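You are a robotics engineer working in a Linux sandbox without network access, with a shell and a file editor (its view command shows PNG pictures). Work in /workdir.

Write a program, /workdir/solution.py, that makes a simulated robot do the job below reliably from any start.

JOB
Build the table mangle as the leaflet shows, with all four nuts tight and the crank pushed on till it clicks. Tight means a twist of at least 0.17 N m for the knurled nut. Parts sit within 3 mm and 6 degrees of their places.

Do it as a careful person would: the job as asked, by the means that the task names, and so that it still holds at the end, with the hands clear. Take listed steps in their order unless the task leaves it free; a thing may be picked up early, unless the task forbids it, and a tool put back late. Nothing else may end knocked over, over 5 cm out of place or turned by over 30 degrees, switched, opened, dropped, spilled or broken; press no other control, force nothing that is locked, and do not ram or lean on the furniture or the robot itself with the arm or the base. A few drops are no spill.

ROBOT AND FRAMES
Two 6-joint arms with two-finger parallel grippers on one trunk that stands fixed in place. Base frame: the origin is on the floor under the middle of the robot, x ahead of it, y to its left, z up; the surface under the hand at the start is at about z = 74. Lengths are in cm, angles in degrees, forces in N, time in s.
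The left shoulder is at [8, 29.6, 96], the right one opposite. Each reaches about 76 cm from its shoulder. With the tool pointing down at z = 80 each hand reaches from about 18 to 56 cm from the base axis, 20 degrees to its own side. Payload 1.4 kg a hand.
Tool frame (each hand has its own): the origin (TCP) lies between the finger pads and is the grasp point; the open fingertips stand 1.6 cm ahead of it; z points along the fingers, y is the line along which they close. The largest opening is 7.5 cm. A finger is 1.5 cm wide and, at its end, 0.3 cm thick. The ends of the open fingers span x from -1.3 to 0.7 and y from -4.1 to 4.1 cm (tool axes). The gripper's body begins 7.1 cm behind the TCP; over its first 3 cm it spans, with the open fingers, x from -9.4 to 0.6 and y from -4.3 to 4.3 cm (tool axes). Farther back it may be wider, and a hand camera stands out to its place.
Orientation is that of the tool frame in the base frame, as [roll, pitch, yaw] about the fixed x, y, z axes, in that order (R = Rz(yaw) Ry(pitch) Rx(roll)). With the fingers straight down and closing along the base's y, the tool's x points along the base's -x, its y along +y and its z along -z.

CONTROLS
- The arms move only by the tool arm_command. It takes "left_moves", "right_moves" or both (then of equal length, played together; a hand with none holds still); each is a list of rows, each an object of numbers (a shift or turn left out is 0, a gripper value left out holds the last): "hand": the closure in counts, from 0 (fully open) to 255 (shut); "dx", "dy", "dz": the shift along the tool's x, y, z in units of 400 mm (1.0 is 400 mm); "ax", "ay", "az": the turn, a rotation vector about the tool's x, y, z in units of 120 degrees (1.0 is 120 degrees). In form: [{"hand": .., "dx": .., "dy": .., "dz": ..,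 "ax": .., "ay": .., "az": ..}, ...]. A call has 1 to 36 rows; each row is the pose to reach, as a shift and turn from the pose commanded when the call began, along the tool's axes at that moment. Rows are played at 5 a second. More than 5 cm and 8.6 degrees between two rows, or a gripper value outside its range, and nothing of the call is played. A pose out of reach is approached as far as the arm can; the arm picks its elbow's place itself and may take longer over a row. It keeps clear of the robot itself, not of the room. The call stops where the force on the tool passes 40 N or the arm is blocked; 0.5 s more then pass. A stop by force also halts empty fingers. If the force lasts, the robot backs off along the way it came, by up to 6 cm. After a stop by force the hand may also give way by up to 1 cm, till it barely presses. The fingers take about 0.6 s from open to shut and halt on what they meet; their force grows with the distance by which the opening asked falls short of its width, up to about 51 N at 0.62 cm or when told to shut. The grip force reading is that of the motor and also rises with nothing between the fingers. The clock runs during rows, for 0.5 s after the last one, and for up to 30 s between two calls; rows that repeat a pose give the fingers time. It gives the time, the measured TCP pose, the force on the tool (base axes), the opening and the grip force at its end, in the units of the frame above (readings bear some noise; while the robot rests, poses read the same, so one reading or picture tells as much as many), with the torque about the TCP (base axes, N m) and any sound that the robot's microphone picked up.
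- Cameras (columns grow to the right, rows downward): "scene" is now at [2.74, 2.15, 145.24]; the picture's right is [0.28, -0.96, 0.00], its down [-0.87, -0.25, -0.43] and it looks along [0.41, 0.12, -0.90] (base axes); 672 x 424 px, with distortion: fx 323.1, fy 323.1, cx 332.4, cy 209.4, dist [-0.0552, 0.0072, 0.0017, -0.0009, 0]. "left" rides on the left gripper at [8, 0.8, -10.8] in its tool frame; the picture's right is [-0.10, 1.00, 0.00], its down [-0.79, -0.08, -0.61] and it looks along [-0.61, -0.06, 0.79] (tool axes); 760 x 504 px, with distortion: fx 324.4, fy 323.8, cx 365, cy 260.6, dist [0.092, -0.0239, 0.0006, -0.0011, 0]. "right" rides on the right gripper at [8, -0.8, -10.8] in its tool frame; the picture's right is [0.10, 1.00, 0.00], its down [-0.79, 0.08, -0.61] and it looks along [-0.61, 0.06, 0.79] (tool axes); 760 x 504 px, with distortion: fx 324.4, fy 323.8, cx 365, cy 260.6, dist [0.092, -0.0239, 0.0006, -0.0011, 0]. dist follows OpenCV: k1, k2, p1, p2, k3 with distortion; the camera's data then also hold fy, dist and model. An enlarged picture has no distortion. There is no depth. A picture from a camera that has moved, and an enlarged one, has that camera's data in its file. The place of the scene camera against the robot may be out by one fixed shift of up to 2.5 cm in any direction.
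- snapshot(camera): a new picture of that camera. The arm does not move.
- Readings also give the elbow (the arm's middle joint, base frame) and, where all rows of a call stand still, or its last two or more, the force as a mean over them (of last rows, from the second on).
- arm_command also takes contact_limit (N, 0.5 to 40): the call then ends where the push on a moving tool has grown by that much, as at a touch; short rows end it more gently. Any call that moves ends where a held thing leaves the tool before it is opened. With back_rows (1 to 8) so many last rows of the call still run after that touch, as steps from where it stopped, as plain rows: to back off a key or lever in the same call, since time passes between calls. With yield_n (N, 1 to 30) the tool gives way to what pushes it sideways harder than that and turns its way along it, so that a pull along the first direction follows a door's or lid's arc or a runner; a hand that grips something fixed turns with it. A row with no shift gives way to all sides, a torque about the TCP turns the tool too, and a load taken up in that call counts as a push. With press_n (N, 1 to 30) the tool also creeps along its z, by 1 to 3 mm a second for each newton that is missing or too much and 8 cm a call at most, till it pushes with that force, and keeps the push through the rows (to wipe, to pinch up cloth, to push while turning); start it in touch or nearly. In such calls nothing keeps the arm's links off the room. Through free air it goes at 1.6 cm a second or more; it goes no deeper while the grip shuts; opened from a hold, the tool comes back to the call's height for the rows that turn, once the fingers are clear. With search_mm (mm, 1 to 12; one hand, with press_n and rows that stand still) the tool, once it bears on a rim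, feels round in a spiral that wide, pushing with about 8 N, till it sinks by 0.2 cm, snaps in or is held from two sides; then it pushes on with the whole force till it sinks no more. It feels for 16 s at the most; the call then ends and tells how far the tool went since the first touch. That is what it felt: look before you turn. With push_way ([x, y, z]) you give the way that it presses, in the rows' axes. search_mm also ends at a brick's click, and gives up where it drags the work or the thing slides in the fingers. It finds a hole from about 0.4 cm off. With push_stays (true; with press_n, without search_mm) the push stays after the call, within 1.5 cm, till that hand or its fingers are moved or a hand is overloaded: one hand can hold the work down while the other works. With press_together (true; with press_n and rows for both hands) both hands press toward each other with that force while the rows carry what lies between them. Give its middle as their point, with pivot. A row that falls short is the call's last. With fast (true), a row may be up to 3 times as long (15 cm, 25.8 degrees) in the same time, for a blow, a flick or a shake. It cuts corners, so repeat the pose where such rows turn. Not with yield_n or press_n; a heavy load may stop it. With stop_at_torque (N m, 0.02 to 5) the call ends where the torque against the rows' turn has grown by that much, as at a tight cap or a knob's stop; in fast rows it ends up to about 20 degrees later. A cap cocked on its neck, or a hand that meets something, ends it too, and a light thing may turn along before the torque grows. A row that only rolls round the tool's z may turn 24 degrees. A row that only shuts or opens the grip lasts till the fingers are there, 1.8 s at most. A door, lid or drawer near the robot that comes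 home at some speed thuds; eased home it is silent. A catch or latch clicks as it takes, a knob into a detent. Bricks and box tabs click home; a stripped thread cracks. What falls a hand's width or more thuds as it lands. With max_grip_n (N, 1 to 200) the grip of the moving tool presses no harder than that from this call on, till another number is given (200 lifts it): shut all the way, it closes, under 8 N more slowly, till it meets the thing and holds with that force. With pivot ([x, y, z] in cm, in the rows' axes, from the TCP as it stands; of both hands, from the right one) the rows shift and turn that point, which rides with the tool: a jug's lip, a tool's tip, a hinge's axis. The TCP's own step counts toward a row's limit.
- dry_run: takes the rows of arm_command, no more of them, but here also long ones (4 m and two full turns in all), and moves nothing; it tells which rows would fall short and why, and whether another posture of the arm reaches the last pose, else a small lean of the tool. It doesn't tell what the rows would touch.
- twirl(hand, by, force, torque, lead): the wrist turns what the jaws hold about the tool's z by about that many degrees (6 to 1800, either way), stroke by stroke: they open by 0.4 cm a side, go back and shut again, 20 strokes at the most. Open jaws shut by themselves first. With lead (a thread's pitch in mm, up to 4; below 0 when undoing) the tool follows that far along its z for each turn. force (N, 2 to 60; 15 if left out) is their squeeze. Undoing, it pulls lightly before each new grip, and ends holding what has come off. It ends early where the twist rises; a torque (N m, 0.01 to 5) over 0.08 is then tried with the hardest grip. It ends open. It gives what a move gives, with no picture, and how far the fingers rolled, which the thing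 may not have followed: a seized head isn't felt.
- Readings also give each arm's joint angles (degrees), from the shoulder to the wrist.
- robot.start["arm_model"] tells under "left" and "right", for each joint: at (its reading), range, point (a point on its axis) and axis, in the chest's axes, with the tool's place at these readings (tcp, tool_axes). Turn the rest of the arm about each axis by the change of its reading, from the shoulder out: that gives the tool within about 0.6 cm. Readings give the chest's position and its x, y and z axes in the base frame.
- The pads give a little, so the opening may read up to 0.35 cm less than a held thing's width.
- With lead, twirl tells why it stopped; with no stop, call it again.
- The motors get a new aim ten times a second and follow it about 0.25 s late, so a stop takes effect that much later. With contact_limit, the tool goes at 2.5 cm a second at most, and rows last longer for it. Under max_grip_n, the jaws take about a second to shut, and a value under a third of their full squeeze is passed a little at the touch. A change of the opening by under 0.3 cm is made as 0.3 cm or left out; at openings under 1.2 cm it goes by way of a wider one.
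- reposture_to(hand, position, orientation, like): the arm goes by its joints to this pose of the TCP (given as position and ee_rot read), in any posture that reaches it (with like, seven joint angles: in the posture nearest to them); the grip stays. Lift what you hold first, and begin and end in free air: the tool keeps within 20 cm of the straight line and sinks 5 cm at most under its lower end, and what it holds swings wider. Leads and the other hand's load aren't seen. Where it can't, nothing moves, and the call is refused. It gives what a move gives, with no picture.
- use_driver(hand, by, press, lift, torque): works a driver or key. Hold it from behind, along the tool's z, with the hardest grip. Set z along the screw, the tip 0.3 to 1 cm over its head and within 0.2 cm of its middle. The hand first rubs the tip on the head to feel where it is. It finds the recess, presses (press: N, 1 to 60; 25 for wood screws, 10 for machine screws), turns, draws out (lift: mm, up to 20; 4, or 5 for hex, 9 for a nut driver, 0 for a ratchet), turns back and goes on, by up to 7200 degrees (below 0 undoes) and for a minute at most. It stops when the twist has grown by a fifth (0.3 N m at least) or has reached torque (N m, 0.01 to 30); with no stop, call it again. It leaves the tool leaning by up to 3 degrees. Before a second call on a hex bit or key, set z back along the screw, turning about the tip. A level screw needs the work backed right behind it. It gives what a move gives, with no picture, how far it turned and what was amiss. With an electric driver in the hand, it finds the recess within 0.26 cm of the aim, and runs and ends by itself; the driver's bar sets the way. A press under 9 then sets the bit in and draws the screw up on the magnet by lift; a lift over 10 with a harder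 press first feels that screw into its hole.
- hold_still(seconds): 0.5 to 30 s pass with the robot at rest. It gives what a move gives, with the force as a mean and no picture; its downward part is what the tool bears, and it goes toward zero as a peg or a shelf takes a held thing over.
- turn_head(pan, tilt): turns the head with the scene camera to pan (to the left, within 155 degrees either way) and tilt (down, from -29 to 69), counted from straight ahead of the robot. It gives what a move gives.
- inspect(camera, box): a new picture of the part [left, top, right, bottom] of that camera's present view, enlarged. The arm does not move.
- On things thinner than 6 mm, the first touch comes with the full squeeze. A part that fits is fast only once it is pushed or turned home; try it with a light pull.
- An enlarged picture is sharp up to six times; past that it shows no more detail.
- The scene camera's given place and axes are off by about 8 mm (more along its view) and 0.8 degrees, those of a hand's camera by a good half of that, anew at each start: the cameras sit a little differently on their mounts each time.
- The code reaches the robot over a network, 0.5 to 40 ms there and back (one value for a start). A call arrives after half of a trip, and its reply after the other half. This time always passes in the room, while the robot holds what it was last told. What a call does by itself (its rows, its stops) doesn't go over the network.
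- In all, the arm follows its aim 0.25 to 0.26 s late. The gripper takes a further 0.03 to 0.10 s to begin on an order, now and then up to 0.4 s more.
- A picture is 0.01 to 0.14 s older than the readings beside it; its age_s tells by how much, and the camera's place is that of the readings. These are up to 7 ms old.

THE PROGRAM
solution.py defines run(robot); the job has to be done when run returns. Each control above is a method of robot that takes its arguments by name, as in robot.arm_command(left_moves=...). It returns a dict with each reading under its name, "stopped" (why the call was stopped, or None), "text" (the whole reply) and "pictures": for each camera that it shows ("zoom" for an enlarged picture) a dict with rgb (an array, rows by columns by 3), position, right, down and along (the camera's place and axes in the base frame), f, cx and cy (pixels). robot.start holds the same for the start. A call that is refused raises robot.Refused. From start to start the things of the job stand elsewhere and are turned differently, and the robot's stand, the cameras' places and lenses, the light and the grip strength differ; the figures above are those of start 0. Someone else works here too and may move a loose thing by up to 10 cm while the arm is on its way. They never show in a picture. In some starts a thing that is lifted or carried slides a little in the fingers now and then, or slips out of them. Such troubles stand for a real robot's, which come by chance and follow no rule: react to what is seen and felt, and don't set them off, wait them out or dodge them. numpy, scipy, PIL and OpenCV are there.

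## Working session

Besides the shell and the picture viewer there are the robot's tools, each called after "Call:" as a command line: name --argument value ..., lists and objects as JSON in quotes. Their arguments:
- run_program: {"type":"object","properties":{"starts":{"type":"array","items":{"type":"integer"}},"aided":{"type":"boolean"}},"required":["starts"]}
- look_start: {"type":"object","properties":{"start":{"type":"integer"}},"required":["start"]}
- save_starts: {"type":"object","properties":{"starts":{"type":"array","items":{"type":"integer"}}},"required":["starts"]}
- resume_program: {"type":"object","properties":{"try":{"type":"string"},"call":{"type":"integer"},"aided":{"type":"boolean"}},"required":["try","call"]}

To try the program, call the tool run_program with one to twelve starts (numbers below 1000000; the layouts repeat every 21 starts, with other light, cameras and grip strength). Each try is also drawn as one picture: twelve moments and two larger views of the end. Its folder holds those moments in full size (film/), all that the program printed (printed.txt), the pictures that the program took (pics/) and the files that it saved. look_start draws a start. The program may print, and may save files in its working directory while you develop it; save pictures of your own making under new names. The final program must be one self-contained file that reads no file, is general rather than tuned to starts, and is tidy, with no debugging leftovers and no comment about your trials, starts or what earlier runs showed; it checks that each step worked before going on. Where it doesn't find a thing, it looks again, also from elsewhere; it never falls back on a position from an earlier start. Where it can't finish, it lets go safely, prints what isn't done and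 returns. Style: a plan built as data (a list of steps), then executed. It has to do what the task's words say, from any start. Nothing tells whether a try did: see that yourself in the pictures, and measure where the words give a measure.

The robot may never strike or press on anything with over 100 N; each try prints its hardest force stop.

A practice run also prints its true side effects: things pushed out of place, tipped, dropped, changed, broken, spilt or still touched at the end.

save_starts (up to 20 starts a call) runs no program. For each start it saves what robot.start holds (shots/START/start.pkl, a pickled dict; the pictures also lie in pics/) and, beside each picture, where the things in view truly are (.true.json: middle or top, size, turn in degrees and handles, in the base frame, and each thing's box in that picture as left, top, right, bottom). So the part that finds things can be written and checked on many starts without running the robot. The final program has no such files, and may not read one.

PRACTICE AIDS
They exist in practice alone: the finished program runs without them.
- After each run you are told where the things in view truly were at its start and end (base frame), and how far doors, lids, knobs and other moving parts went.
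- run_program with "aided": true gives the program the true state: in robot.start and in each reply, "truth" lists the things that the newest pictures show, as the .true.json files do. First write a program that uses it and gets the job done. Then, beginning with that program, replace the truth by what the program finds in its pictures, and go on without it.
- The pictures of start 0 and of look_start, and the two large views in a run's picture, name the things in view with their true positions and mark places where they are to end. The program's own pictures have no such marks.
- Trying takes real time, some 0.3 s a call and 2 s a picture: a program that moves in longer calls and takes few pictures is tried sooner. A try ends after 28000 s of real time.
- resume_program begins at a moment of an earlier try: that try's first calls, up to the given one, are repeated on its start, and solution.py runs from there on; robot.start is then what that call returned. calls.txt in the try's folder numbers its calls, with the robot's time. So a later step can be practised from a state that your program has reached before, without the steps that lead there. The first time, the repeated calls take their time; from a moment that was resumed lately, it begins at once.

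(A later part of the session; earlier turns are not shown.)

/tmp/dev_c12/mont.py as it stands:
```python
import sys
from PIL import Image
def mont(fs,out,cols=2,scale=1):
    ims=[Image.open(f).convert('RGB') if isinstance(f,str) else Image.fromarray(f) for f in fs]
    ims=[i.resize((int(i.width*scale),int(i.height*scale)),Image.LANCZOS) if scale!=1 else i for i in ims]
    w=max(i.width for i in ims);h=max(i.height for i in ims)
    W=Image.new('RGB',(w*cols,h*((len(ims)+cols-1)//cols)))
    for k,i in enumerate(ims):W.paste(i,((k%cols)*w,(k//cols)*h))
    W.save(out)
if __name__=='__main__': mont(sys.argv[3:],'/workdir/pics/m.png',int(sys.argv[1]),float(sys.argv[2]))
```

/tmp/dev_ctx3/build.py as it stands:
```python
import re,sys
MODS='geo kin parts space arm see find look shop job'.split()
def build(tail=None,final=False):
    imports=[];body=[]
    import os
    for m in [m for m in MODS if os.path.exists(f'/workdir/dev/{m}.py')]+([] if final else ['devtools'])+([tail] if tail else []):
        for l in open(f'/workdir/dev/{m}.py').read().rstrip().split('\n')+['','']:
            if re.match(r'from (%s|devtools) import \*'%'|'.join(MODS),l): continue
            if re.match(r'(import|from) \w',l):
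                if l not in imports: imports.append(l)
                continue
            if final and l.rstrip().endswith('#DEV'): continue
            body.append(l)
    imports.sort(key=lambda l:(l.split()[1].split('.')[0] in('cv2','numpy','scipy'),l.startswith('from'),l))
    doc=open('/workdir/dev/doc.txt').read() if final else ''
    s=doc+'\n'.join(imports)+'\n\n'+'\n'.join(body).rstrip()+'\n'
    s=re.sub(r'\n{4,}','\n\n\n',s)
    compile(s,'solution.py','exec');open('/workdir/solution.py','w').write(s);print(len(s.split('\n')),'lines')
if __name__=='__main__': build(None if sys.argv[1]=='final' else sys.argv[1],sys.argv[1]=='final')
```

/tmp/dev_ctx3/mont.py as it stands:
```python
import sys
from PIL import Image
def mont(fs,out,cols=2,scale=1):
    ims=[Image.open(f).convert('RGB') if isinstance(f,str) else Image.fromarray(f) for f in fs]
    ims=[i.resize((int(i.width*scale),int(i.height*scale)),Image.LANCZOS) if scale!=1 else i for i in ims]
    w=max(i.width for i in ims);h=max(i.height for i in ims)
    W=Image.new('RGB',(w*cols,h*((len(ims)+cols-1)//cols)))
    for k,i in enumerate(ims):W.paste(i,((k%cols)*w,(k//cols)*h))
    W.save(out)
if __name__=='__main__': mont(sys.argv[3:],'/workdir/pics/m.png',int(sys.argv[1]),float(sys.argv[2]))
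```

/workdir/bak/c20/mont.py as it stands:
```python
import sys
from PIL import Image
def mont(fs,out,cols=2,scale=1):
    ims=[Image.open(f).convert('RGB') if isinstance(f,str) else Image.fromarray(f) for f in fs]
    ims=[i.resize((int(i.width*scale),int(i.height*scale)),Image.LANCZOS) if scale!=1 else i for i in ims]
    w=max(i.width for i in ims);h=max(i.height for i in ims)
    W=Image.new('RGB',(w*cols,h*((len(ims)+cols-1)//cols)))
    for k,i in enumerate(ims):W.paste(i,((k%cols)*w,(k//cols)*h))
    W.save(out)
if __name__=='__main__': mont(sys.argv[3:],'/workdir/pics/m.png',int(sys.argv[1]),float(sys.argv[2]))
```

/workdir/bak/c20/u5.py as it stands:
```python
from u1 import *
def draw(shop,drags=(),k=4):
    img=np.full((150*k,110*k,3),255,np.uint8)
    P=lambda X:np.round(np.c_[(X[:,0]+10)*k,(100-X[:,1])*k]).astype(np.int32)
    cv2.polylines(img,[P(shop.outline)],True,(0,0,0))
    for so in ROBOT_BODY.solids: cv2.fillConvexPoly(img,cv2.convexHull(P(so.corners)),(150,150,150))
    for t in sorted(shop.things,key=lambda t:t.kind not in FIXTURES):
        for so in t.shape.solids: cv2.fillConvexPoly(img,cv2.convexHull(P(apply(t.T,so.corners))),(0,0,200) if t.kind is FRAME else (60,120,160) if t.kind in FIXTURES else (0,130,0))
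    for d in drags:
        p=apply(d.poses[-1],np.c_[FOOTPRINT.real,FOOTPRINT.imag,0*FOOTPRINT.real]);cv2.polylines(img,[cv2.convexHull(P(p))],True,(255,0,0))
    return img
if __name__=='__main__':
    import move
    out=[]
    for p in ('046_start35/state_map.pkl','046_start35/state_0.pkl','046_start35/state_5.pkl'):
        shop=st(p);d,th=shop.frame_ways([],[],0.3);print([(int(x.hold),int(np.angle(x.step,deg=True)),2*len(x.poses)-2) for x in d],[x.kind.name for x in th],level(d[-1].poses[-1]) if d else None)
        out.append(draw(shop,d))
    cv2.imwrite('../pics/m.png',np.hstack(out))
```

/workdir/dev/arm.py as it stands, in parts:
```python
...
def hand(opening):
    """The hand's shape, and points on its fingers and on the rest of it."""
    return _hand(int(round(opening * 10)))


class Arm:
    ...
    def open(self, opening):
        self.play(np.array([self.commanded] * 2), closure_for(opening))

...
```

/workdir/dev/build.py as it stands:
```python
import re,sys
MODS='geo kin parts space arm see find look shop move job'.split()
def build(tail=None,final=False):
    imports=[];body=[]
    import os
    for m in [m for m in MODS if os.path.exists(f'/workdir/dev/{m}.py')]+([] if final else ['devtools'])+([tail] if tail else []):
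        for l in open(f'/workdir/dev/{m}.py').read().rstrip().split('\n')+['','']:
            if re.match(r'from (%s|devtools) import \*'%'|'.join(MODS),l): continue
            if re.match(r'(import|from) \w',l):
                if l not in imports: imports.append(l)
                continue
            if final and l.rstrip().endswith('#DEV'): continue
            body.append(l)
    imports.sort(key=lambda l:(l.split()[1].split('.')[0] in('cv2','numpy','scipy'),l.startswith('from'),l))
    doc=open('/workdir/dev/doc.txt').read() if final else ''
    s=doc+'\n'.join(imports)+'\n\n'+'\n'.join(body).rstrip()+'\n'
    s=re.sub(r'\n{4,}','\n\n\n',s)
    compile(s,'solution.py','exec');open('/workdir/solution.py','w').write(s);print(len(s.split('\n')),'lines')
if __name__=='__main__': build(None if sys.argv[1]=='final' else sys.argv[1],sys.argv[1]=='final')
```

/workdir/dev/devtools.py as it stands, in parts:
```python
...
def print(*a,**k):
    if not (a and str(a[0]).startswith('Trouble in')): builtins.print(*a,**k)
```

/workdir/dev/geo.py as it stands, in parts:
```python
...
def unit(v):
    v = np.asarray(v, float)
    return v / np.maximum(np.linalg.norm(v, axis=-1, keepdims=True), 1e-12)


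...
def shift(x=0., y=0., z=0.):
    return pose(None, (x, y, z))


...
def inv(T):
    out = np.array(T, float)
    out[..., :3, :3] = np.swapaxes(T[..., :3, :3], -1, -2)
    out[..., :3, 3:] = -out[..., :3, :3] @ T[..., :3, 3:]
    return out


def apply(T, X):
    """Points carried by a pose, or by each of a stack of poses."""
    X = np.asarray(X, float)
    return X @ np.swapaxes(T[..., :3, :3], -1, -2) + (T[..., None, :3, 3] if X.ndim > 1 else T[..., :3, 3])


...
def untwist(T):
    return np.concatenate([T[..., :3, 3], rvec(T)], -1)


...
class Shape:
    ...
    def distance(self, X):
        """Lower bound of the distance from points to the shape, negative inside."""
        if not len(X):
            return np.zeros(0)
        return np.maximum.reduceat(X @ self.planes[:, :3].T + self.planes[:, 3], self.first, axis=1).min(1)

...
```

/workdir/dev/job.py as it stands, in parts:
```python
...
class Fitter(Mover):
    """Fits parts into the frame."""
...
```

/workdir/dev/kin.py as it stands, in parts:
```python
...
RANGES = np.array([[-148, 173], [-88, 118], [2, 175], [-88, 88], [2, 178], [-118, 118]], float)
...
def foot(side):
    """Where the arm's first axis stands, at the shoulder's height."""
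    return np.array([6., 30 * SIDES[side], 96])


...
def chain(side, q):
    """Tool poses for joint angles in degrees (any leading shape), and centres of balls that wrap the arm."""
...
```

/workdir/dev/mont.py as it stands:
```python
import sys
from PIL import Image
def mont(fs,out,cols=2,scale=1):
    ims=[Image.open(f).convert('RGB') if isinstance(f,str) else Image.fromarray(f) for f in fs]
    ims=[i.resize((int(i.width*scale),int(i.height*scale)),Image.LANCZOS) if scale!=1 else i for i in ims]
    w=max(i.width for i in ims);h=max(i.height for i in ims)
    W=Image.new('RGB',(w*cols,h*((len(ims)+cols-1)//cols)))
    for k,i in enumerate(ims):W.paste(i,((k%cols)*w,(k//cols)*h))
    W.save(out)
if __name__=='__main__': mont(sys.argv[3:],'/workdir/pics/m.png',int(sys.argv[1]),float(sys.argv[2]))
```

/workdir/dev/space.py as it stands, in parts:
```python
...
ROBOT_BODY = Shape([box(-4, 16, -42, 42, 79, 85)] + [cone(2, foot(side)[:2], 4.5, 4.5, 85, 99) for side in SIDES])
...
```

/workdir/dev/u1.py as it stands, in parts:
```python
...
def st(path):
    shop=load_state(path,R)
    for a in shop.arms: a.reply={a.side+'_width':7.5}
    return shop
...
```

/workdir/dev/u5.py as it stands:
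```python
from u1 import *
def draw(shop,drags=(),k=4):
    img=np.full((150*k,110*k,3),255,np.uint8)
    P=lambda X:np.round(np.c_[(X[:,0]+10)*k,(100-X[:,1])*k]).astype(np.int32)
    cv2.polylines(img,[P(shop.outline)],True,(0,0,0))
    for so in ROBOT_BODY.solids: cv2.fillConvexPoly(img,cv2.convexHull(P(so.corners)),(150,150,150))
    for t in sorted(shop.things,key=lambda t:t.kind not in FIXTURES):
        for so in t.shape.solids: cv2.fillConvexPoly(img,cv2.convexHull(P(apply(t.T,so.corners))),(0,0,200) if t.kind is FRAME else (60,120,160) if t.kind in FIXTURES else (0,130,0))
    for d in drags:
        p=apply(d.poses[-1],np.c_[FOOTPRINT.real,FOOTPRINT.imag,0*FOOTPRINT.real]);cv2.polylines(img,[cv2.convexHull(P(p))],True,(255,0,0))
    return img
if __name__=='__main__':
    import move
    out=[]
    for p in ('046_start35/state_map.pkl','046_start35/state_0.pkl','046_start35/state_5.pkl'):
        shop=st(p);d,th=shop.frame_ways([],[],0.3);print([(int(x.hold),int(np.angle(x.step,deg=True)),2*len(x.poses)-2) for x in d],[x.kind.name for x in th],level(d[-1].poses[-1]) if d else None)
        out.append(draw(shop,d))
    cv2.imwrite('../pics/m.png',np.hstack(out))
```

```bash
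cd /workdir; X=' (sided|room|rest|side|rock|stroke|lower|ERR|small|drag|frame|missing|wiggle) '; n=$(grep 'STEP 22' runs/055_start122/log.txt | cut -d' ' -f1 | tr -d c); W=150 ./L 055_start122 $n 1737 "$X" | sed 's/hand out of reach, approached as far as the arm can//; s/REPLY arm_command//; s/the arm would meet the//' | head -42; echo == 90; n=$(grep 'STEP 11' runs/055_start90/log.txt | cut -d' ' -f1 | tr -d c); W=150 ./L 055_start90 $n 9999 "$X" | uniq | head -14; grep 'top rail' runs/055_start90/log.txt | grep 'legs\|way' | head -5 | cut -c1-170; echo == 86;  n=$(grep 'STEP 12' runs/055_start86/log.txt | cut -d' ' -f1 | tr -d c); W=150 ./L 055_start86 $n 9999 "$X" | uniq | head -40
```

```text
c1433 STATE 21 t=2369 real=3489 cpu=340 MB=389
c1433 STEP 22 fit crank
c1433 legs crank 2 12.21 left leans 25.05 25.00 [11.71 87.71 75.44] [-2.49 72.90 75.28]
c1437 refine crank .60 [-.02 -.16 .15] .17 #551
c1437 confirm crank .62 1.00
c1440 refine crank .65 [.01 -.09 -.01] .40 #552
c1442 gripped crank 2.51 51.30 [.05 -.02 .06 .05 -.18 -.26]
c1447 held crank .71 [-.15 0 -.08 .05 .27 .16] #553
c1450 legs crank 1 1.48 left leans 5.00 4.57 [-8.00 73.00 75.28] [23.63 60.22 82.31]
c1454 refine crank .36 [-.11 -.21 .33] .63 #554
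c1454 refine crank .36 [-.10 -.21 .33] .64 #555
c1454 confirm crank .24 1.00
c1454 TROUBLE the crank is no longer where it was
c1466 small
c1466 legs crank 1 5.49 left leans 5.01 4.57 [-8.41 72.66 75.36] [23.63 60.22 82.31]
c1469 refine crank .42 [.38 .17 .30] .23 #557
c1469 confirm crank .30 1.00
c1472 refine crank .41 [-.06 .01 .01] .29 #558
c1474 gripped crank 2.51 51.00 [.01 -.05 .02 -.06 -.39 .42]
c1478 held crank .40 [.18 .01 -.32 .01 -.40 -.19] #559
c1479 held crank .47 [.11 .01 -.18 .07 1.07 -.63] #562
c1479 align crank 4.12 .35 [4.18 .01 .15 -.03 -1.11 -.54] 
c1482 held crank .44 [.11 .01 -.19 .06 1.57 -.76] #565
c1482 held crank .42 [.20 0 -.36 .05 .02 .06] #566
c1483 align crank 2.45 .13 [2.61 -.03 .08 -.28 .36 -.06] 
c1487 held crank .45 [.12 .02 -.22 -.01 1.65 -.77] #569
c1488 in? [.45 .14 0 -.19 .26 -.45]
c1489  {} t: 2452.5 | heard: thud
c1492 fitted crank .15 [1.14 -.02 .10 0 -.28 -.41] #574
c1492 verify .15 (1.18 .14 .49)
c1496 fitted crank .16 [-.26 .01 .02 0 1.70 .23] #577
c1496 verify .16 (-.22 .11 1.72)
c1500 fitted crank .14 [-.20 -.05 -.06 0 .04 -.08] #580
c1500 verify .14 (-.19 .09 .09)
c1500 TROUBLE the crank does not sit in its place
c1513 small
c1513 fallen crank .93 .02 [25.31 59.14 99.02] #582
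c1517 small
c1517 legs crank 2 15.16 left leans -5.00 -5.00 [30 71.15 75.29] [-7.72 72.16 75.28]
c1522 refine crank .07 [-.75 1.47 0] .95 #584
c1522 refine crank .09 [-1.01 1.80 0] 3.86 #585
c1522 confirm crank 0 1.00
== 90
c727 STATE 10 t=1245 real=1568 cpu=309 MB=512
c727 STEP 11 fit top rail
c727 nudge top rail 1.51 left [3.62 13.52 0] [2.56 9.75 -.03] [0 0 -1.00] False
c731 refine top rail .69 [-.04 -.02 .01] .75 #241
c732 ends 252 .70
c732 confirm top rail .76 1.00
c736 nudged [4.20 15.38 -.04] [-.60 -1.40 1.60]
c737 TROUBLE no grip is to be had on the top rail
c753 small
c753 nudge top rail 1.34 left [3.62 13.52 0] [-.92 -10.05 .48] [-.03 .01 -1.00] False
c756 refine top rail 0 [0 0 0] 0 #243
c756 refine top rail .08 [3.71 -3.22 .02] 1.98 #244
c757 ends 72 .03
c757 ends at 0 10.50
== 86
c1089 STATE 11 t=1893 real=2262 cpu=414 MB=650
c1089 STEP 12 fit nut
c1089 legs nut 1 2.31 left leans 22.00 22.46 [46.00 6.00 74.80] [55.12 28.43 94.82]
c1092 refine nut .79 [.05 -.03 -.04] .14 #307
c1092 collar True .04
c1092 confirm nut .82 1.00 knurled nut .81 .15
c1092 collar True .04
c1095 refine nut .78 [-.01 .02 -.03] .08 #308
c1097 gripped nut 2.21 49.60 [-.05 -.01 -.05 -.10 .04 .13]
c1102 held nut .74 [-.14 -.01 .20 .01 -1.05 .01] #309
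c1103 align nut 1.90 .45 [.07 .35 1.71 .11 -1.52 .17] 
c1107 held nut .73 [-.17 -.02 .25 -.04 -1.09 -.04] #312
c1108 align nut 1.05 .10 [.06 .07 1.21 .01 -.05 .09] 
c1113 held nut .74 [-.18 -.01 .27 .03 -.88 .02] #315
c1114 align nut 2.00 .06 [-.11 .01 1.94 .24 -.10 .07] 
c1118 held nut .75 [-.18 -.02 .26 -.04 -.91 -.05] #318
c1119 align nut 1.05 .13 [-.14 -.11 .92 -.04 .04 -.05] 
c1133 held nut .73 [-.15 -.02 .26 -.08 -1.57 -.03] #321
c1134 in? [.10 -.03 -.04 -.23 -.23 0]
c1138 stud -.15 [1.50 .10 8.40]
c1144 fitted nut .69 [.09 -.03 -.08 -.24 1.30 0] #326
c1144 verify .69 (-.05 .11 1.32)
c1145 STATE 12 t=1956 real=2356 cpu=423 MB=650
c1145 STEP 13 tighten nut
c1150 nut .32 .49 #329
c1156 fitted nut .70 [.11 .07 -.22 -1.10 1.17 0] #332
c1156 verify .70 (-.19 .16 1.60)
c1156 TROUBLE the nut is not to be made out on its stud
c1162 nut .28 .51 #335
c1168 fitted nut .71 [.13 .07 -.23 -.98 .79 0] #338
c1168 verify .71 (-.20 .16 1.26)
c1168 TROUBLE the nut is not to be made out on its stud
c1174 nut .29 .53 #341
c1180 fitted nut .73 [.11 .06 -.18 -1.01 .78 0] #344
c1180 verify .73 (-.16 .15 1.27)
c1180 TROUBLE the nut is not to be made out on its stud
c1186 nut .30 .51 #347
c1192 fitted nut .69 [.02 .02 -.12 -.69 1.15 0] #350
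c1192 verify .69 (-.09 .06 1.34)
c1192 TROUBLE the nut is not to be made out on its stud
```

```bash
cd /workdir; X=' (sided|room|rest|side|rock|stroke|ERR|small|drag|frame|missing|wiggle|refine|ends) ';  n=$(grep 'STEP 20' runs/055_start100/log.txt | cut -d' ' -f1 | tr -d c); W=140 ./L 055_start100 $n 9999 "$X" | uniq | head -50; grep -h TROUBLE runs/055_start{100,20}/log.txt | awk '{n=substr($1,2)+0; if (n<'$n') print}' | cut -c1-100
```

```text
c1195 STATE 19 t=2185 real=3072 cpu=277 MB=692
c1195 STEP 20 fit feed board
c1195 legs feed board 1 4.07 left leans 19.91 19.44 [39.56 -12.09 74.62] [49.89 19.15 82.83]
c1200 confirm feed board .86 .68
c1205 gripped feed board 4.72 53.10 [.05 -.07 -.02 -.15 -.40 .08]
c1209 held feed board .78 [.15 -.02 .33 .08 .12 .03] #378
c1210 held feed board .76 [.29 -.01 .26 .11 .05 .03] #381
c1210 align feed board 8.46 .67 [-.02 -.11 7.96 .02 .26 -.45] 
c1215 held feed board .78 [.16 -.01 .37 .08 .14 .06] #384
c1216 held feed board .64 [.13 -.04 .18 .30 1.05 -.15] #387
c1216 align feed board 2.70 .28 [.03 -.05 2.84 .06 .34 .43] 
c1219 held feed board .68 [.09 -.05 .15 -.04 1.17 -.17] #390
c1220 align feed board 1.85 .16 [.07 .04 1.84 .01 .49 .08] 
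c1223 held feed board .67 [.10 -.05 .15 -.04 1.15 -.17] #393
c1224 align feed board 1.85 .03 [.07 .03 1.82 -.09 .49 .07] 
c1225 lower .95 [-.02 -.03 .95 -.04 .28 .13] [1.00 -.60 .60]
c1226 lower .58 [-.01 -.06 .86 -.04 .28 .03] [2.50 -.20 7.80]
c1227 held feed board .80 [.15 -.02 .31 -.07 3.73 .13] #396
c1228 in? [-.08 .08 .69 .41 2.93 -.08]
c1232 fitted feed board .75 [-.06 .07 .71 .15 2.69 -.20] #401
c1232 verify .75 (1.36 .08 2.70)
c1236 fitted feed board .80 [-.05 .06 .77 .99 3.18 -.61] #404
c1236 verify .80 (1.58 .05 3.39)
c1236 poke left .57 [.08 .06 -1.00] [-.99 -.14 -.08] 2.00
c1243 poked 0 .20 [.14 .04 -.02] .10 False
c1244 poked 0 .60 [.07 -.08 -.55] .11 False
c1245 poked 0 6.30 [.02 -.12 -.71] .14 False
c1246 poked 0 9.29 [0 -.12 -.74] .14 False
c1247 poked 2.50 9.71 [-.02 -.14 -.80] .24 False
c1248 poked 5.00 12.60 [-.01 -.16 -.85] .32 False
c1256 fitted feed board .70 [-.05 .09 .76 .94 3.57 -.42] #408
c1256 verify .70 (1.66 .08 3.71)
c1256 TROUBLE the feed board does not sit in its place
c1256 TROUBLE the feed board is out of reach
c1271 small
c1271 legs feed board 2 11.38 right leans 15.01 15.00 [54.94 -13.41 74.60] [24.00 20 74.00]
c1278 confirm feed board .46 .71
c1282 TROUBLE the feed board is no longer where it was
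c1295 small
c1295 legs feed board 2 12.05 right leans 5.01 5.00 [54.94 -13.53 74.60] [24.00 20 74.00]
c1300 confirm feed board .57 .82
c1304 TROUBLE the feed board is no longer where it was
c1317 small
c1317 legs feed board 2 13.72 right leans -5.01 -5.00 [54.97 -13.23 74.60] [41.00 -17.00 74.00]
c1324 confirm feed board .35 .75
c1329 gripped feed board 4.72 52.90 [.12 .05 -.16 .22 .17 .10]
c1334 held feed board .77 [-.14 0 .33 -.07 .30 .54] #422
c1337 legs feed board 1 6.87 left leans 25.00 24.68 [41.00 -17.00 74.60] [49.90 19.17 83.17]
c1347 confirm feed board .86 .53
c1347 TROUBLE the feed board has been moved
c192 TROUBLE the fingers met something on their way round the wooden bearing
c463 TROUBLE the fingers did not close on the spring
c473 TROUBLE the fingers did not close on the spring
c730 TROUBLE the right arm was stopped: stopped in row 4 (right hand): the held thing left the tool;
c743 TROUBLE the right arm was stopped: stopped in row 4 (right hand): the held thing left the tool;
c995 TROUBLE no grip is to be had on the knurled nut
c544 TROUBLE the spring lies otherwise than it seemed
c552 TROUBLE the spring lies otherwise than it seemed
c1163 TROUBLE no grip is to be had on the feed board
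```

```bash
cd /workdir/dev; export PYTHONPATH=.:$PYTHONPATH; rm -f ../pics/m.png; R=../runs/055_start; python3 mont.py 3 0.6 ${R}122/dbg/{554,565,569}.jpg ${R}86/dbg/{329,332}.jpg ${R}90/dbg/241.jpg ${R}100/dbg/{393,396,408}.jpg; cat > t_q.py <<'E'
from u5 import *
cv2.imwrite('../pics/m1.png',np.hstack([draw(st(p),k=3) for p in ('055_start90/state_map.pkl','055_start90/state_10.pkl','055_start90/state_fail.pkl')]))
E
python3 t_q.py; cd ..;  W=150 ./L 055_start90 757 9999 ' (sided|room|rest|side|rock|stroke|lower|ERR|small|drag|frame|missing|wiggle) ' | uniq | head -24; W=150 ./L 055_start122 1478 1489 'sided'
```

```text
c757 ends 72 .03
c757 ends at 0 10.50
c757 confirm top rail 0 .27
c757 TROUBLE the top rail is no longer where it was
c769 small
c769 nudge top rail 1.78 left [3.62 13.52 0] [-.29 -9.52 .84] [-.28 -.42 -.86] False
c773 refine top rail .67 [.04 .25 .01] .53 #246
c774 ends 184 .81
c774 confirm top rail .57 .83
c778 nudged [2.81 14.49 .18] [-.60 -2.70 4.10]
c779 TROUBLE no grip is to be had on the top rail
c792 small
c792 TROUBLE no grip is to be had on the top rail
c792 FAILED 11 no grip is to be had on the top rail
c793 STATE fail t=1371 real=1712 cpu=363 MB=512
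c797 END real=1716
c1478 held crank .40 [.18 .01 -.32 .01 -.40 -.19] #559
c1479 side .71 [-.28 -.05 -.07 -.26 .27 -.11]
c1479 frame .59 [.02 -.27 .07 -.22 .08 -.27] merits [184.96 184.68 176.84 178.16 194.86] #560
c1479 held crank .47 [.11 .01 -.18 .07 1.07 -.63] #562
c1479 frame .59 [0 0 -.02 .03 -.02 .04] merits [181.00] #563
c1479 align crank 4.12 .35 [4.18 .01 .15 -.03 -1.11 -.54] 
c1479 room 1.46
c1482 held crank .44 [.11 .01 -.19 .06 1.57 -.76] #565
c1482 held crank .42 [.20 0 -.36 .05 .02 .06] #566
c1483 side .69 [-.28 .23 -.12 -.05 .16 .15]
c1483 frame .62 [-.07 -.09 .03 -.15 -.04 .19] merits [214.76] #567
c1483 align crank 2.45 .13 [2.61 -.03 .08 -.28 .36 -.06] 
c1484 lower 1.55 [1.52 -.09 .11 -.15 .37 -.04] [.60 2.10 -1.60]
c1485 lower .65 [.63 -.01 .11 -.14 .37 -.08] [.80 2.80 -1.20]
c1486 lower .38 [.42 -.02 .09 -.24 .36 -.09] [.90 2.80 -2.20]
c1487 held crank .45 [.12 .02 -.22 -.01 1.65 -.77] #569
c1488 side .69 [-.22 .32 -.17 .08 .22 -.04]
c1488 frame .65 [-.05 -.01 .02 -.01 .02 .06] merits [239.95] #570
c1488 in? [.45 .14 0 -.19 .26 -.45]
c1489 REPLY arm_command {} t: 2452.5 | heard: thud
```

View /workdir/pics/m.png

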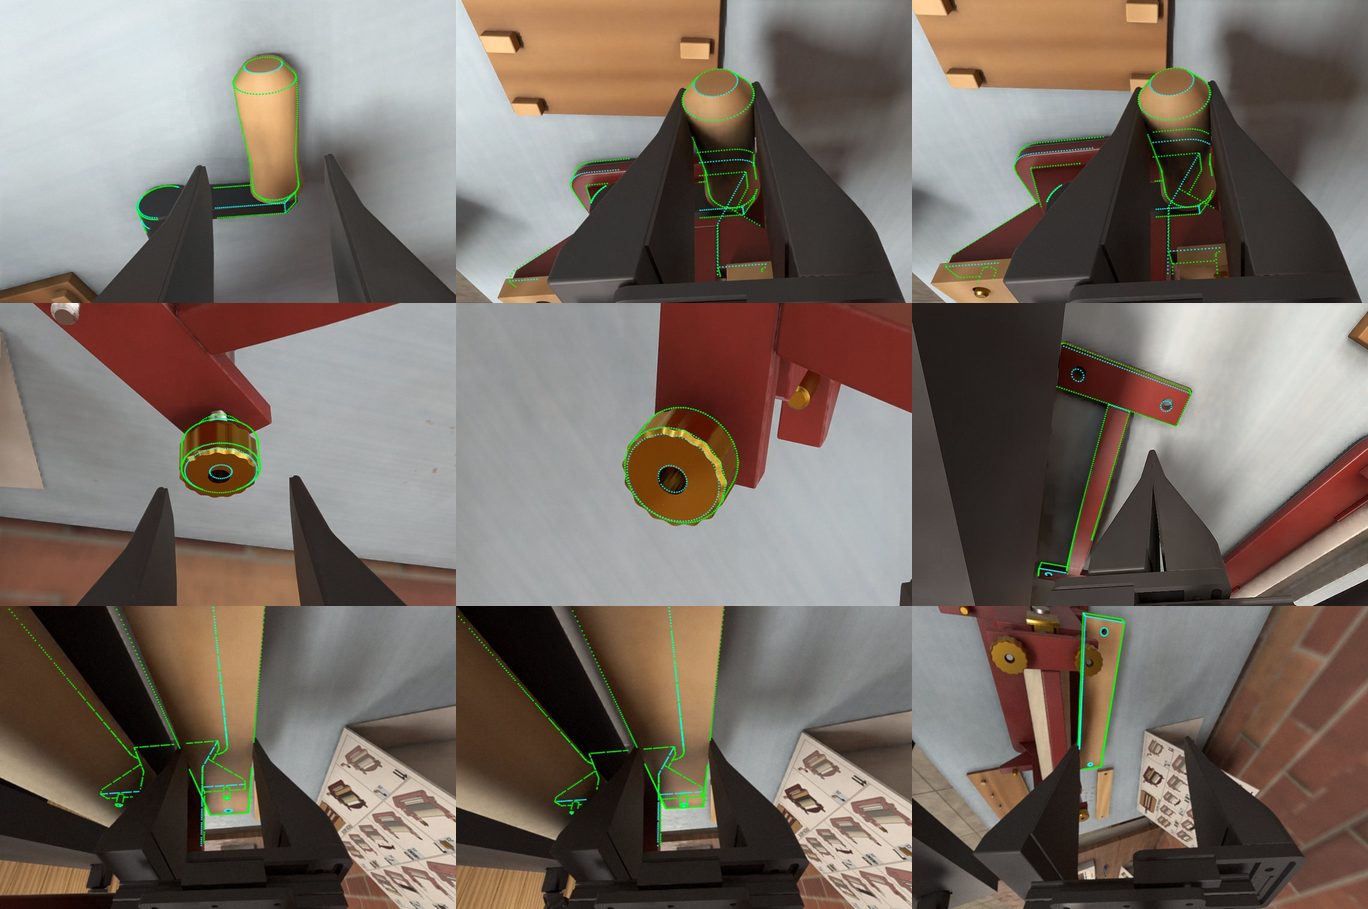

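View /workdir/pics/m1.png

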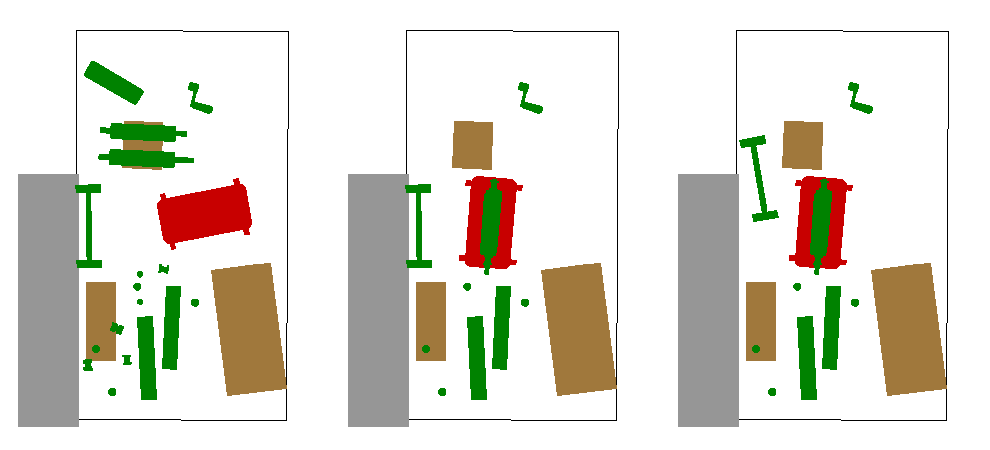

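```bash
cd /workdir; n=$(grep 'STEP 4 ' runs/055_start122/log.txt | cut -d' ' -f1 | tr -d c); m=$(grep 'STEP 5 ' runs/055_start122/log.txt | cut -d' ' -f1 | tr -d c); W=150 ./L 055_start122 $n $m ' (sided|room|rest|side|rock|stroke|lower|ERR|small|drag|frame|missing|wiggle) '; grep 'crank end\|roller end\|large drive' runs/055_start122/log.txt | cut -c1-120; W=150 ./L 055_start86 1145 1156 'sided'; cd dev; grep -n -B1 -A7 '^DRIVE_ROLLER\|^def roller_shape\|^SHAFT_END' parts.py | cut -c1-190; sed -n '/^def slid_lengthwise/,/^def /p' find.py see.py; sed -n '/def in_frame/,/^    def /p' find.py; grep -n 'spare' parts.py; grep -n '^LONG\|^ROLLERS\|^PLAIN\|^LARGE\|^FIXTURES\|^PARTS' *.py | cut -c1-200
```

```text
c320 STATE 3 t=554 real=776 cpu=167 MB=389
c320 STEP 4 fit drive roller
c320 legs drive roller 1 .02 left leans .16 -.04 [16.16 62.58 77.37] [36.45 50.70 82.11]
c324 refine drive roller .84 [-.11 .11 .03] .36 #108
c325 ends 86 .76
c325 confirm drive roller .80 .33
c328 refine drive roller .91 [-.02 .03 .01] .20 #109
c330 gripped drive roller 4.93 51.50 [-.07 -.03 .07 0 .05 .12]
c334 held drive roller .85 [.07 -.03 -.04 -.02 .20 -.10] #110
c335 ends 125 .58
c335 held drive roller .67 [-.07 -.03 0 -.02 .24 -.12] #113
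c335 align drive roller 13.41 .53 [-.60 -.22 13.32 1.04 .89 -.15] 
c338 held drive roller .78 [-.08 -.01 -.11 0 -.06 -.13] #116
c339 ends 120 .57
c339 held drive roller .60 [-.07 .01 -.21 0 -.69 -.26] #119
c339 align drive roller 10.05 .40 [-.06 .17 9.98 -.60 .56 .46] 
c342 held drive roller .79 [-.08 0 -.15 -.15 -.33 -.20] #122
c343 align drive roller 9.20 .10 [.01 0 9.23 -.16 .25 .05] 
c351 held drive roller .84 [-.07 0 -.17 -.15 -.33 -.17] #125
c352 in? [.08 .07 .08 -.09 -.45 .29]
c356 fitted drive roller .75 [.08 .03 .09 0 -.27 .12] #130
c356 verify .75 (0.17 .09 .30)
c357 STATE 4 t=604 real=832 cpu=175 MB=389
c357 STEP 5 fit top roller
c357 legs top roller 1 .07 left leans -.17 .57 [11.07 69.62 77.52] [36.50 50.99 87.13]
c15 large drive roller 0.00 0.00 0.00 0.00
c95 large drive roller 0.00 0.00 0.00 0.00
c108 large drive roller 0.19 0.00 0.00 0.00
c112 large drive roller 0.00 0.00 0.00 0.00
c115 large drive roller 0.55 0.38 0.36 0.31
c160 crank end [36.52 50.80 143.55] [0.76 1.33 1.13] 1.00
c160 roller end 0.00 3.22
c160 crank end [36.52 50.80 -36.45] [30.00 2.47 0.62] 1.00
c160 roller end 0.00 30.00
c396 crank end [36.65 50.77 143.76] [1.51 1.42 1.16] 1.00
c1145 STATE 12 t=1956 real=2356 cpu=423 MB=650
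c1145 STEP 13 tighten nut
c1149 side .65 [-.06 -.01 .32 .27 .09 -.36]
c1150 frame .55 [.02 -.29 .05 -.01 .29 .32] merits [230.68 230.80 230.35 182.50 230.70] #327
c1150 nut .32 .49 #329
c1156 side .64 [-.09 .27 .26 .24 -.20 -.68]
c1156 frame .62 [.01 .28 .06 .10 -.05 -.38] merits [268.84 269.48 268.83 268.75 183.36] #330
c1156 fitted nut .70 [.11 .07 -.22 -1.10 1.17 0] #332
c1156 verify .70 (-.19 .16 1.60)
c1156 TROUBLE the nut is not to be made out on its stud
40-
41:def roller_shape(long_end):
42-    solids = rod(0, (0, 0), 2.5, -10.8, 10.8, 'body', (0.2, 0.2)) + rod(0, (0, 0), 0.8, -10.8, -14.4, 'shaft', (0, 0.12))
43-    if long_end:
44-        solids += rod(0, (0, 0), 0.8, 10.8, 15.1, 'shaft') + rod(0, (0, 0), 0.6, 15.1, 17.2, 'shaft', (0, 0.12))
45-    else:
46-        solids += rod(0, (0, 0), 0.8, 10.8, 14.4, 'shaft', (0, 0.12))
47-    return Shape(solids, [ring(circle(1.7), 0, s * 10.8) for s in (1, -1)], spacing=0.2)
48-
--
149-             pinches([(1.1, 0, 1.6), (-1.1, 0, 1.6)], STRAIGHT, 2.8, ANY_LEAN, (0.65, 1.), 1.), BLOCK_UPS)
150:DRIVE_ROLLER = Kind('drive roller', 1, roller_shape(True), 'black', ABOUT_X,
151-                    [g for flip in HALF_TURN for g in pinches([(x, 0, 0) for x in (0.3, 1.8, -1.2)], flip, 5., SOME_LEAN, (0.,))])
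152-TOP_ROLLER = Kind('top roller', 1, roller_shape(False), 'cream', ABOUT_X + [turn_z(180) @ T for T in ABOUT_X],
153-                  pinches([(x, 0, 0) for x in (0, 1.5, -1.5)], STRAIGHT, 5., SOME_LEAN, (0.,)))
154-SPRING = Kind('spring', 2, Shape(rod(2, (0, 0), 0.88, 0, 2.6, bevel=(0.07, 0.07)), [ring(circle(0.61), 2, z) for z in (0, 2.6)],
155-                                 spacing=0.06, doubt=0.25),
156-              'steel', ABOUT_Z + [shift(z=2.6) @ turn_x(180) @ T for T in ABOUT_Z],
157-              [g for lean in (*range(-90, 91, 15), 23, 50) for g in
--
170-              pinches([(x, 0, -5.7) for x in (6.2, 5, 8)], turn_x(a) @ flip, 2.3, SOME_LEAN, (0.6,))], [(0, 1, 0), (0, -1, 0)])
171:SHAFT_END = Shape(rod(0, (0, 0), 0.8, -13.6, -14.47, bevel=(0, 0.12)), spacing=0.05)
172-ROLLERS = (DRIVE_ROLLER, TOP_ROLLER)
173-LONG = (*ROLLERS, RAIL, BOARD, PAN)
174-PARTS = [FRAME, RAIL, DRIVE_ROLLER, TOP_ROLLER, BOARD, PAN, CRANK, BRASS, NUT, WOOD, SPRING]
175-
176-PEG_BOARD = Kind('peg board', 1, Shape([box(-13, 13, -4.9, 4.9, 0, 0.9)]), 'oak', HALF_TURN)
177-CRADLE = Kind('cradle', 1, Shape([box(-6.4, 6.4, -7.7, 7.7, 0, 0.9), box(-5.8, 5.8, -7, 7, 0.9, 1.2, drawn=False)]),
178-              'brown', HALF_TURN)
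def slid_lengthwise(views, shape, T, cover):
    """How far a long shape lies from a pose along its own length, to judge by the edges that run across it."""
    def support(x):
        found = [np.zeros(0)]
        for view in views:
            index, contour = in_sight(view, shape, T @ shift(x), cover, 900)
            across = np.abs(shape.tangents[index, 0]) < 0.7
            t = Trace(view, shape, T @ shift(x), 0.3, (index[across], contour[across]))
            found += [t.support(T @ shift(x), 0.12)] if t.n else []
        return np.concatenate(found)

    here = support(0)
    trace('ends', len(here), here.sum() / (len(here) + 1e-9))  #DEV
    if len(here) < 12 or here.mean() > 0.3:
        return 0.
    merit, x = max((np.sum(support(x) - 0.45), x) for x in np.arange(-10.5, 10.6, 0.25))
    trace('ends at', merit, x)  #DEV
    return x if merit > 2 else 0.


def stitch(wide, pictures, f=880.):
    def in_frame(self, thing):
        """Whether a loose thing has come to lie in or on the frame."""
        return (np.abs(apply(inv(self.frame.T), thing.centre)[:2]) < (15, 7.5)).all() or thing.centre[2] > TABLE + 5

    def believable(self, thing):
101:    def __init__(self, name, count, shape, paint, turns, grips=(), ups=((0, 0, 1),), spare=1.6):
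105:        self.spare, self.small = spare, shape.radius < 4
140:              pinches([(CHEEK, s * 2.45, 12)], STRAIGHT, 3.1, (-35, -45), (0.,), 1.5)], spare=1.1)
143:           spare=1.8)
find.py:8:PLAIN = (*ROLLERS, PAN, CRANK)
look.py:7:LARGE = (RAIL, DRIVE_ROLLER, TOP_ROLLER, BOARD, PEG_BOARD, PAN, CRANK)
parts.py:172:ROLLERS = (DRIVE_ROLLER, TOP_ROLLER)
parts.py:173:LONG = (*ROLLERS, RAIL, BOARD, PAN)
parts.py:174:PARTS = [FRAME, RAIL, DRIVE_ROLLER, TOP_ROLLER, BOARD, PAN, CRANK, BRASS, NUT, WOOD, SPRING]
parts.py:181:FIXTURES = [LEAFLET, PEG_BOARD, CRADLE]
```

```bash
cd /workdir/dev; export PYTHONPATH=.:$PYTHONPATH; sed -n 1,60p kin.py; cat > e15.py <<'E'
from devtools import *
def run(robot):
    shop=Fitter(robot);a=shop.left;rng=np.random.default_rng(1);out=[]
    _,f,b=hand(7.5);P=np.vstack([f[::8],b])
    q0=a.q;t0=time.time()
    Q=rng.uniform([-110,-35,60,-10,20,-100],[110,60,165,100,160,100],(40000,6));T=chain('left',Q)[0]
    ok=(T[:,2,2]<-0.55)&(T[:,2,3]>75)&(T[:,2,3]<105)&(T[:,0,3]<36)&(np.minimum(Q-RANGES[:,0],RANGES[:,1]-Q).min(1)>5)
    Q,T=Q[ok],T[ok]
    for q,U in zip(Q,T):
        X=apply(U,P);d=ROBOT_BODY.distance(X);i=d.argmin()
        if not 3.5<d[i]<9: continue
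        g=np.array([ROBOT_BODY.distance(X[i:i+1]+e*0.1)[0]-d[i] for e in np.eye(3)])
        way=unit(-unit(g)+0.3*rng.normal(size=3))
        if rng.random()<0.5: way=unit(foot('left')*(1,1,0)+(0,0,rng.uniform(88,105))-apply(U,(8.8,0,-11.8)))
        path=list(chain('left',np.linspace(q0,q,7)[1:])[0])+[shift(*way*13)@U]
        s=untwist(inv(a.commanded)@np.array(path));s=np.c_[s[:,:3]/40,np.degrees(s[:,3:])/120]
        rows=[dict(zip(('dx','dy','dz','ax','ay','az'),map(float,r))) for r in s]
        try: r=robot.dry_run(left_moves=rows)
        except robot.Refused as e:
            out.append((q,U,way,'REF '+str(e)));continue
        out.append((q,U,way,r['text']))
        if len(out)<4: builtins.print({k:str(v)[:400] for k,v in r.items()})
        if len(out)>700 or time.time()-t0>240: break
    builtins.print(robot.dry_run(left_moves=[{'dz':-0.01}])['text'])
    pickle.dump(out,open('dry.pkl','wb'));builtins.print(len(out))
E
python3 build.py e15
```

```text
from geo import *

# ---------------------------------------------------------------- the arms

SIDES = {'left': 1, 'right': -1}
RANGES = np.array([[-148, 173], [-88, 118], [2, 175], [-88, 88], [2, 178], [-118, 118]], float)
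UPPER_ARM, FOREARM, WRIST = 26.4, math.hypot(24.5, 6), 7.4
TOOL_DOWN = pose(np.diag([-1., 1, -1]))
FULL_OPENING, TIP = 7.5, 1.55
# Cross sections of a finger: z, back edge x, inner and outer y counted from the pad.
FINGER = [(1.47, -0.1, 0, 0.2), (1.45, -0.39, 0, 0.25), (0.6, -1.19, 0, 0.39), (-0.4, -2.04, 0, 0.58),
          (-1.4, -2.87, 0, 0.81), (-2.2, -3.66, 0.1, 1.12), (-3.1, -4.5, 0.15, 1.52), (-4.2, -5.91, 0.25, 1.98),
          (-5.1, -8.2, 0.29, 2.34)]
FINGER_FRONT = 0.64


def foot(side):
    """Where the arm's first axis stands, at the shoulder's height."""
    return np.array([6., 30 * SIDES[side], 96])


def tool(yaw=0., lean=0., roll=0., at=(0, 0, 0)):
    """Tool pose: fingers down, leaned forward about the closing line, rolled sideways, then yawed."""
    return shift(*at) @ turn_z(yaw) @ turn_y(-lean) @ turn_x(roll) @ TOOL_DOWN


def spin(axis, angle):
    R = np.zeros(np.shape(angle) + (3, 3))
    i, j = (axis + 1) % 3, (axis + 2) % 3
    R[..., axis, axis] = 1
    R[..., i, i] = R[..., j, j] = np.cos(angle)
    R[..., j, i] = np.sin(angle)
    R[..., i, j] = -R[..., j, i]
    return R


def chain(side, q):
    """Tool poses for joint angles in degrees (any leading shape), and centres of balls that wrap the arm."""
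    s, a = SIDES[side], np.radians(q)
    base = spin(2, -s * a[..., 0])
    upper = base @ spin(1, a[..., 1])
    fore = upper @ spin(1, a[..., 2])
    wrist = fore @ spin(1, a[..., 3])
    R = wrist @ spin(0, -s * a[..., 4]) @ spin(1, a[..., 5]) @ np.array([[1., 0, 0], [0, 0, -s], [0, s, 0]])
    elbow = foot(side) + 2 * base[..., 0] + UPPER_ARM * upper[..., 2]
    fourth = elbow + fore @ np.array([-6, 0, 24.5])
    fifth = fourth + WRIST * wrist[..., 2]
    T = np.zeros(R.shape[:-2] + (4, 4))
    T[..., :3, :3], T[..., :3, 3], T[..., 3, 3] = R, fifth + R @ np.array([4.4, 0, 16.63]), 1
    balls = [elbow, fourth, fifth, fifth - 3.5 * wrist[..., 0], fifth - 7 * wrist[..., 0]]
    balls += [elbow + fore @ np.array([-6, 0, k]) for k in (6., 12., 18.)] + [elbow - 9 * upper[..., 2]]
    return T, np.stack(balls, -2)


def solve_joints(side, T):
    """Joint angles for tool poses (any leading shape), and the room left to the nearest limit in degrees."""
    s = SIDES[side]
    x, z = T[..., :3, 0], T[..., :3, 2]
    wrist = T[..., :3, 3] - 16.63 * z - 4.4 * x - foot(side)
    azimuth = np.arctan2(wrist[..., 1], wrist[..., 0])
3613 lines
```

Call:
run_program --starts '[0]' --aided true

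```text
start 0: the program ran to its end; ended at 28 s after 702 calls; force stops 0; side effects: none; picture: runs/056_start0/film.png
truly, at the start (base frame, cm): mangle frame middle [53.8, 19.4, 84.7], turned 178.0 degrees; drip pan middle [40.2, 64.6, 75.0], turned 13.0 degrees; drive roller middle [45.3, 40.9, 77.4], turned 93.0 degrees; top roller middle [43.4, 49.5, 77.4], turned -87.0 degrees; wooden bearing middle [59.6, -6.9, 75.1], turned 80.0 degrees; brass bearing middle [46.0, -14.9, 76.1], turned -130.0 degrees; coil spring middle [47.6, 5.2, 75.3], turned -57.0 degrees; feed board middle [39.5, -12.0, 74.6], turned -90.0 degrees; wooden bearing middle [33.0, 30.3, 75.1], turned -175.0 degrees; brass bearing middle [45.7, -7.4, 76.1], turned -3.0 degrees; coil spring middle [24.3, -24.9, 76.2], turned -39.0 degrees; feed board middle [53.5, -12.0, 74.6], turned -90.0 degrees; top rail middle [24.8, 21.6, 75.9], turned 92.0 degrees; knurled nut middle [41.0, 6.1, 74.8], turned 132.0 degrees; knurled nut middle [34.9, -10.6, 75.1], turned 97.0 degrees; knurled nut middle [42.9, -24.3, 75.0], turned 77.0 degrees
truly, at the end (base frame, cm): mangle frame middle [53.8, 19.4, 84.7], turned 178.0 degrees; drip pan middle [40.2, 64.6, 75.0], turned 13.0 degrees; drive roller middle [45.3, 40.9, 77.4], turned 93.0 degrees; top roller middle [43.4, 49.5, 77.4], turned -87.0 degrees; wooden bearing middle [59.6, -6.9, 75.1], turned 80.0 degrees; brass bearing middle [46.0, -14.9, 76.1], turned -130.0 degrees; coil spring middle [47.6, 5.2, 75.3], turned -57.0 degrees; feed board middle [39.5, -12.0, 74.6], turned -90.0 degrees; wooden bearing middle [33.0, 30.3, 75.1], turned -175.0 degrees; brass bearing middle [45.7, -7.4, 76.1], turned -3.0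 degrees; coil spring middle [24.3, -24.9, 76.2], turned -39.0 degrees; feed board middle [53.5, -12.0, 74.6], turned -90.0 degrees; top rail middle [24.8, 21.6, 75.9], turned 92.0 degrees; knurled nut middle [41.0, 6.1, 74.8], turned 132.0 degrees; knurled nut middle [34.9, -10.6, 75.1], turned 97.0 degrees; knurled nut middle [42.9, -24.3, 75.0], turned 77.0 degrees
{'stopped': 'None', 'text': 'every row is in reach', 'every row is in reach': '', 'truth': "[{'name': 'mangle frame', 'centre': [53.8, 19.4, 84.7], 'size': [30.0, 18.8, 21.4], 'yaw': 178.0, 'tilt': 0, 'foot_top_z': [74.0, 95.4]}, {'name': 'drip pan', 'centre': [40.2, 64.6, 75.0], 'size': [20.0, 5.5, 2.0], 'yaw': 13.0, 'tilt': 0, 'foot_top_z': [74.0, 76.0]}, {'name': 'drive roller', 'centre': [45.3, 40.9, 77.4], 'size': [5.0, 5.0, 31.6], 'yaw': 93.0, 'tilt': 90, 'foot_top_z': [74.8, 80.0]", 'pictures': '{}'}
{'stopped': 'None', 'text': "left hand would fall short: row 7 (row 7: the arm would meet the robot's body; short by 4.8 cm and 0.0 degrees; another posture of the arm reaches the last pose)", 'left hand would fall short': "row 7 (row 7: the arm would meet the robot's body; short by 4.8 cm and 0.0 degrees; another posture of the arm reaches the last pose)", 'truth': "[{'name': 'mangle frame', 'centre': [53.8, 19.4, 84.7], 'size': [30.0, 18.8, 21.4], 'yaw': 178.0, 'tilt': 0, 'foot_top_z': [74.0, 95.4]}, {'name': 'drip pan', 'centre': [40.2, 64.6, 75.0], 'size': [20.0, 5.5, 2.0], 'yaw': 13.0, 'tilt': 0, 'foot_top_z': [74.0, 76.0]}, {'name': 'drive roller', 'centre': [45.3, 40.9, 77.4], 'size': [5.0, 5.0, 31.6], 'yaw': 93.0, 'tilt': 90, 'foot_top_z': [74.8, 80.0]", 'pictures': '{}'}
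{'stopped': 'None', 'text': "left hand would fall short: row 7 (row 7: the arm would meet the robot's body; short by 6.4 cm and 0.0 degrees; no clear posture reaches the last pose from here)", 'left hand would fall short': "row 7 (row 7: the arm would meet the robot's body; short by 6.4 cm and 0.0 degrees; no clear posture reaches the last pose from here)", 'truth': "[{'name': 'mangle frame', 'centre': [53.8, 19.4, 84.7], 'size': [30.0, 18.8, 21.4], 'yaw': 178.0, 'tilt': 0, 'foot_top_z': [74.0, 95.4]}, {'name': 'drip pan', 'centre': [40.2, 64.6, 75.0], 'size': [20.0, 5.5, 2.0], 'yaw': 13.0, 'tilt': 0, 'foot_top_z': [74.0, 76.0]}, {'name': 'drive roller', 'centre': [45.3, 40.9, 77.4], 'size': [5.0, 5.0, 31.6], 'yaw': 93.0, 'tilt': 90, 'foot_top_z': [74.8, 80.0]", 'pictures': '{}'}
every row is in reach
701
```

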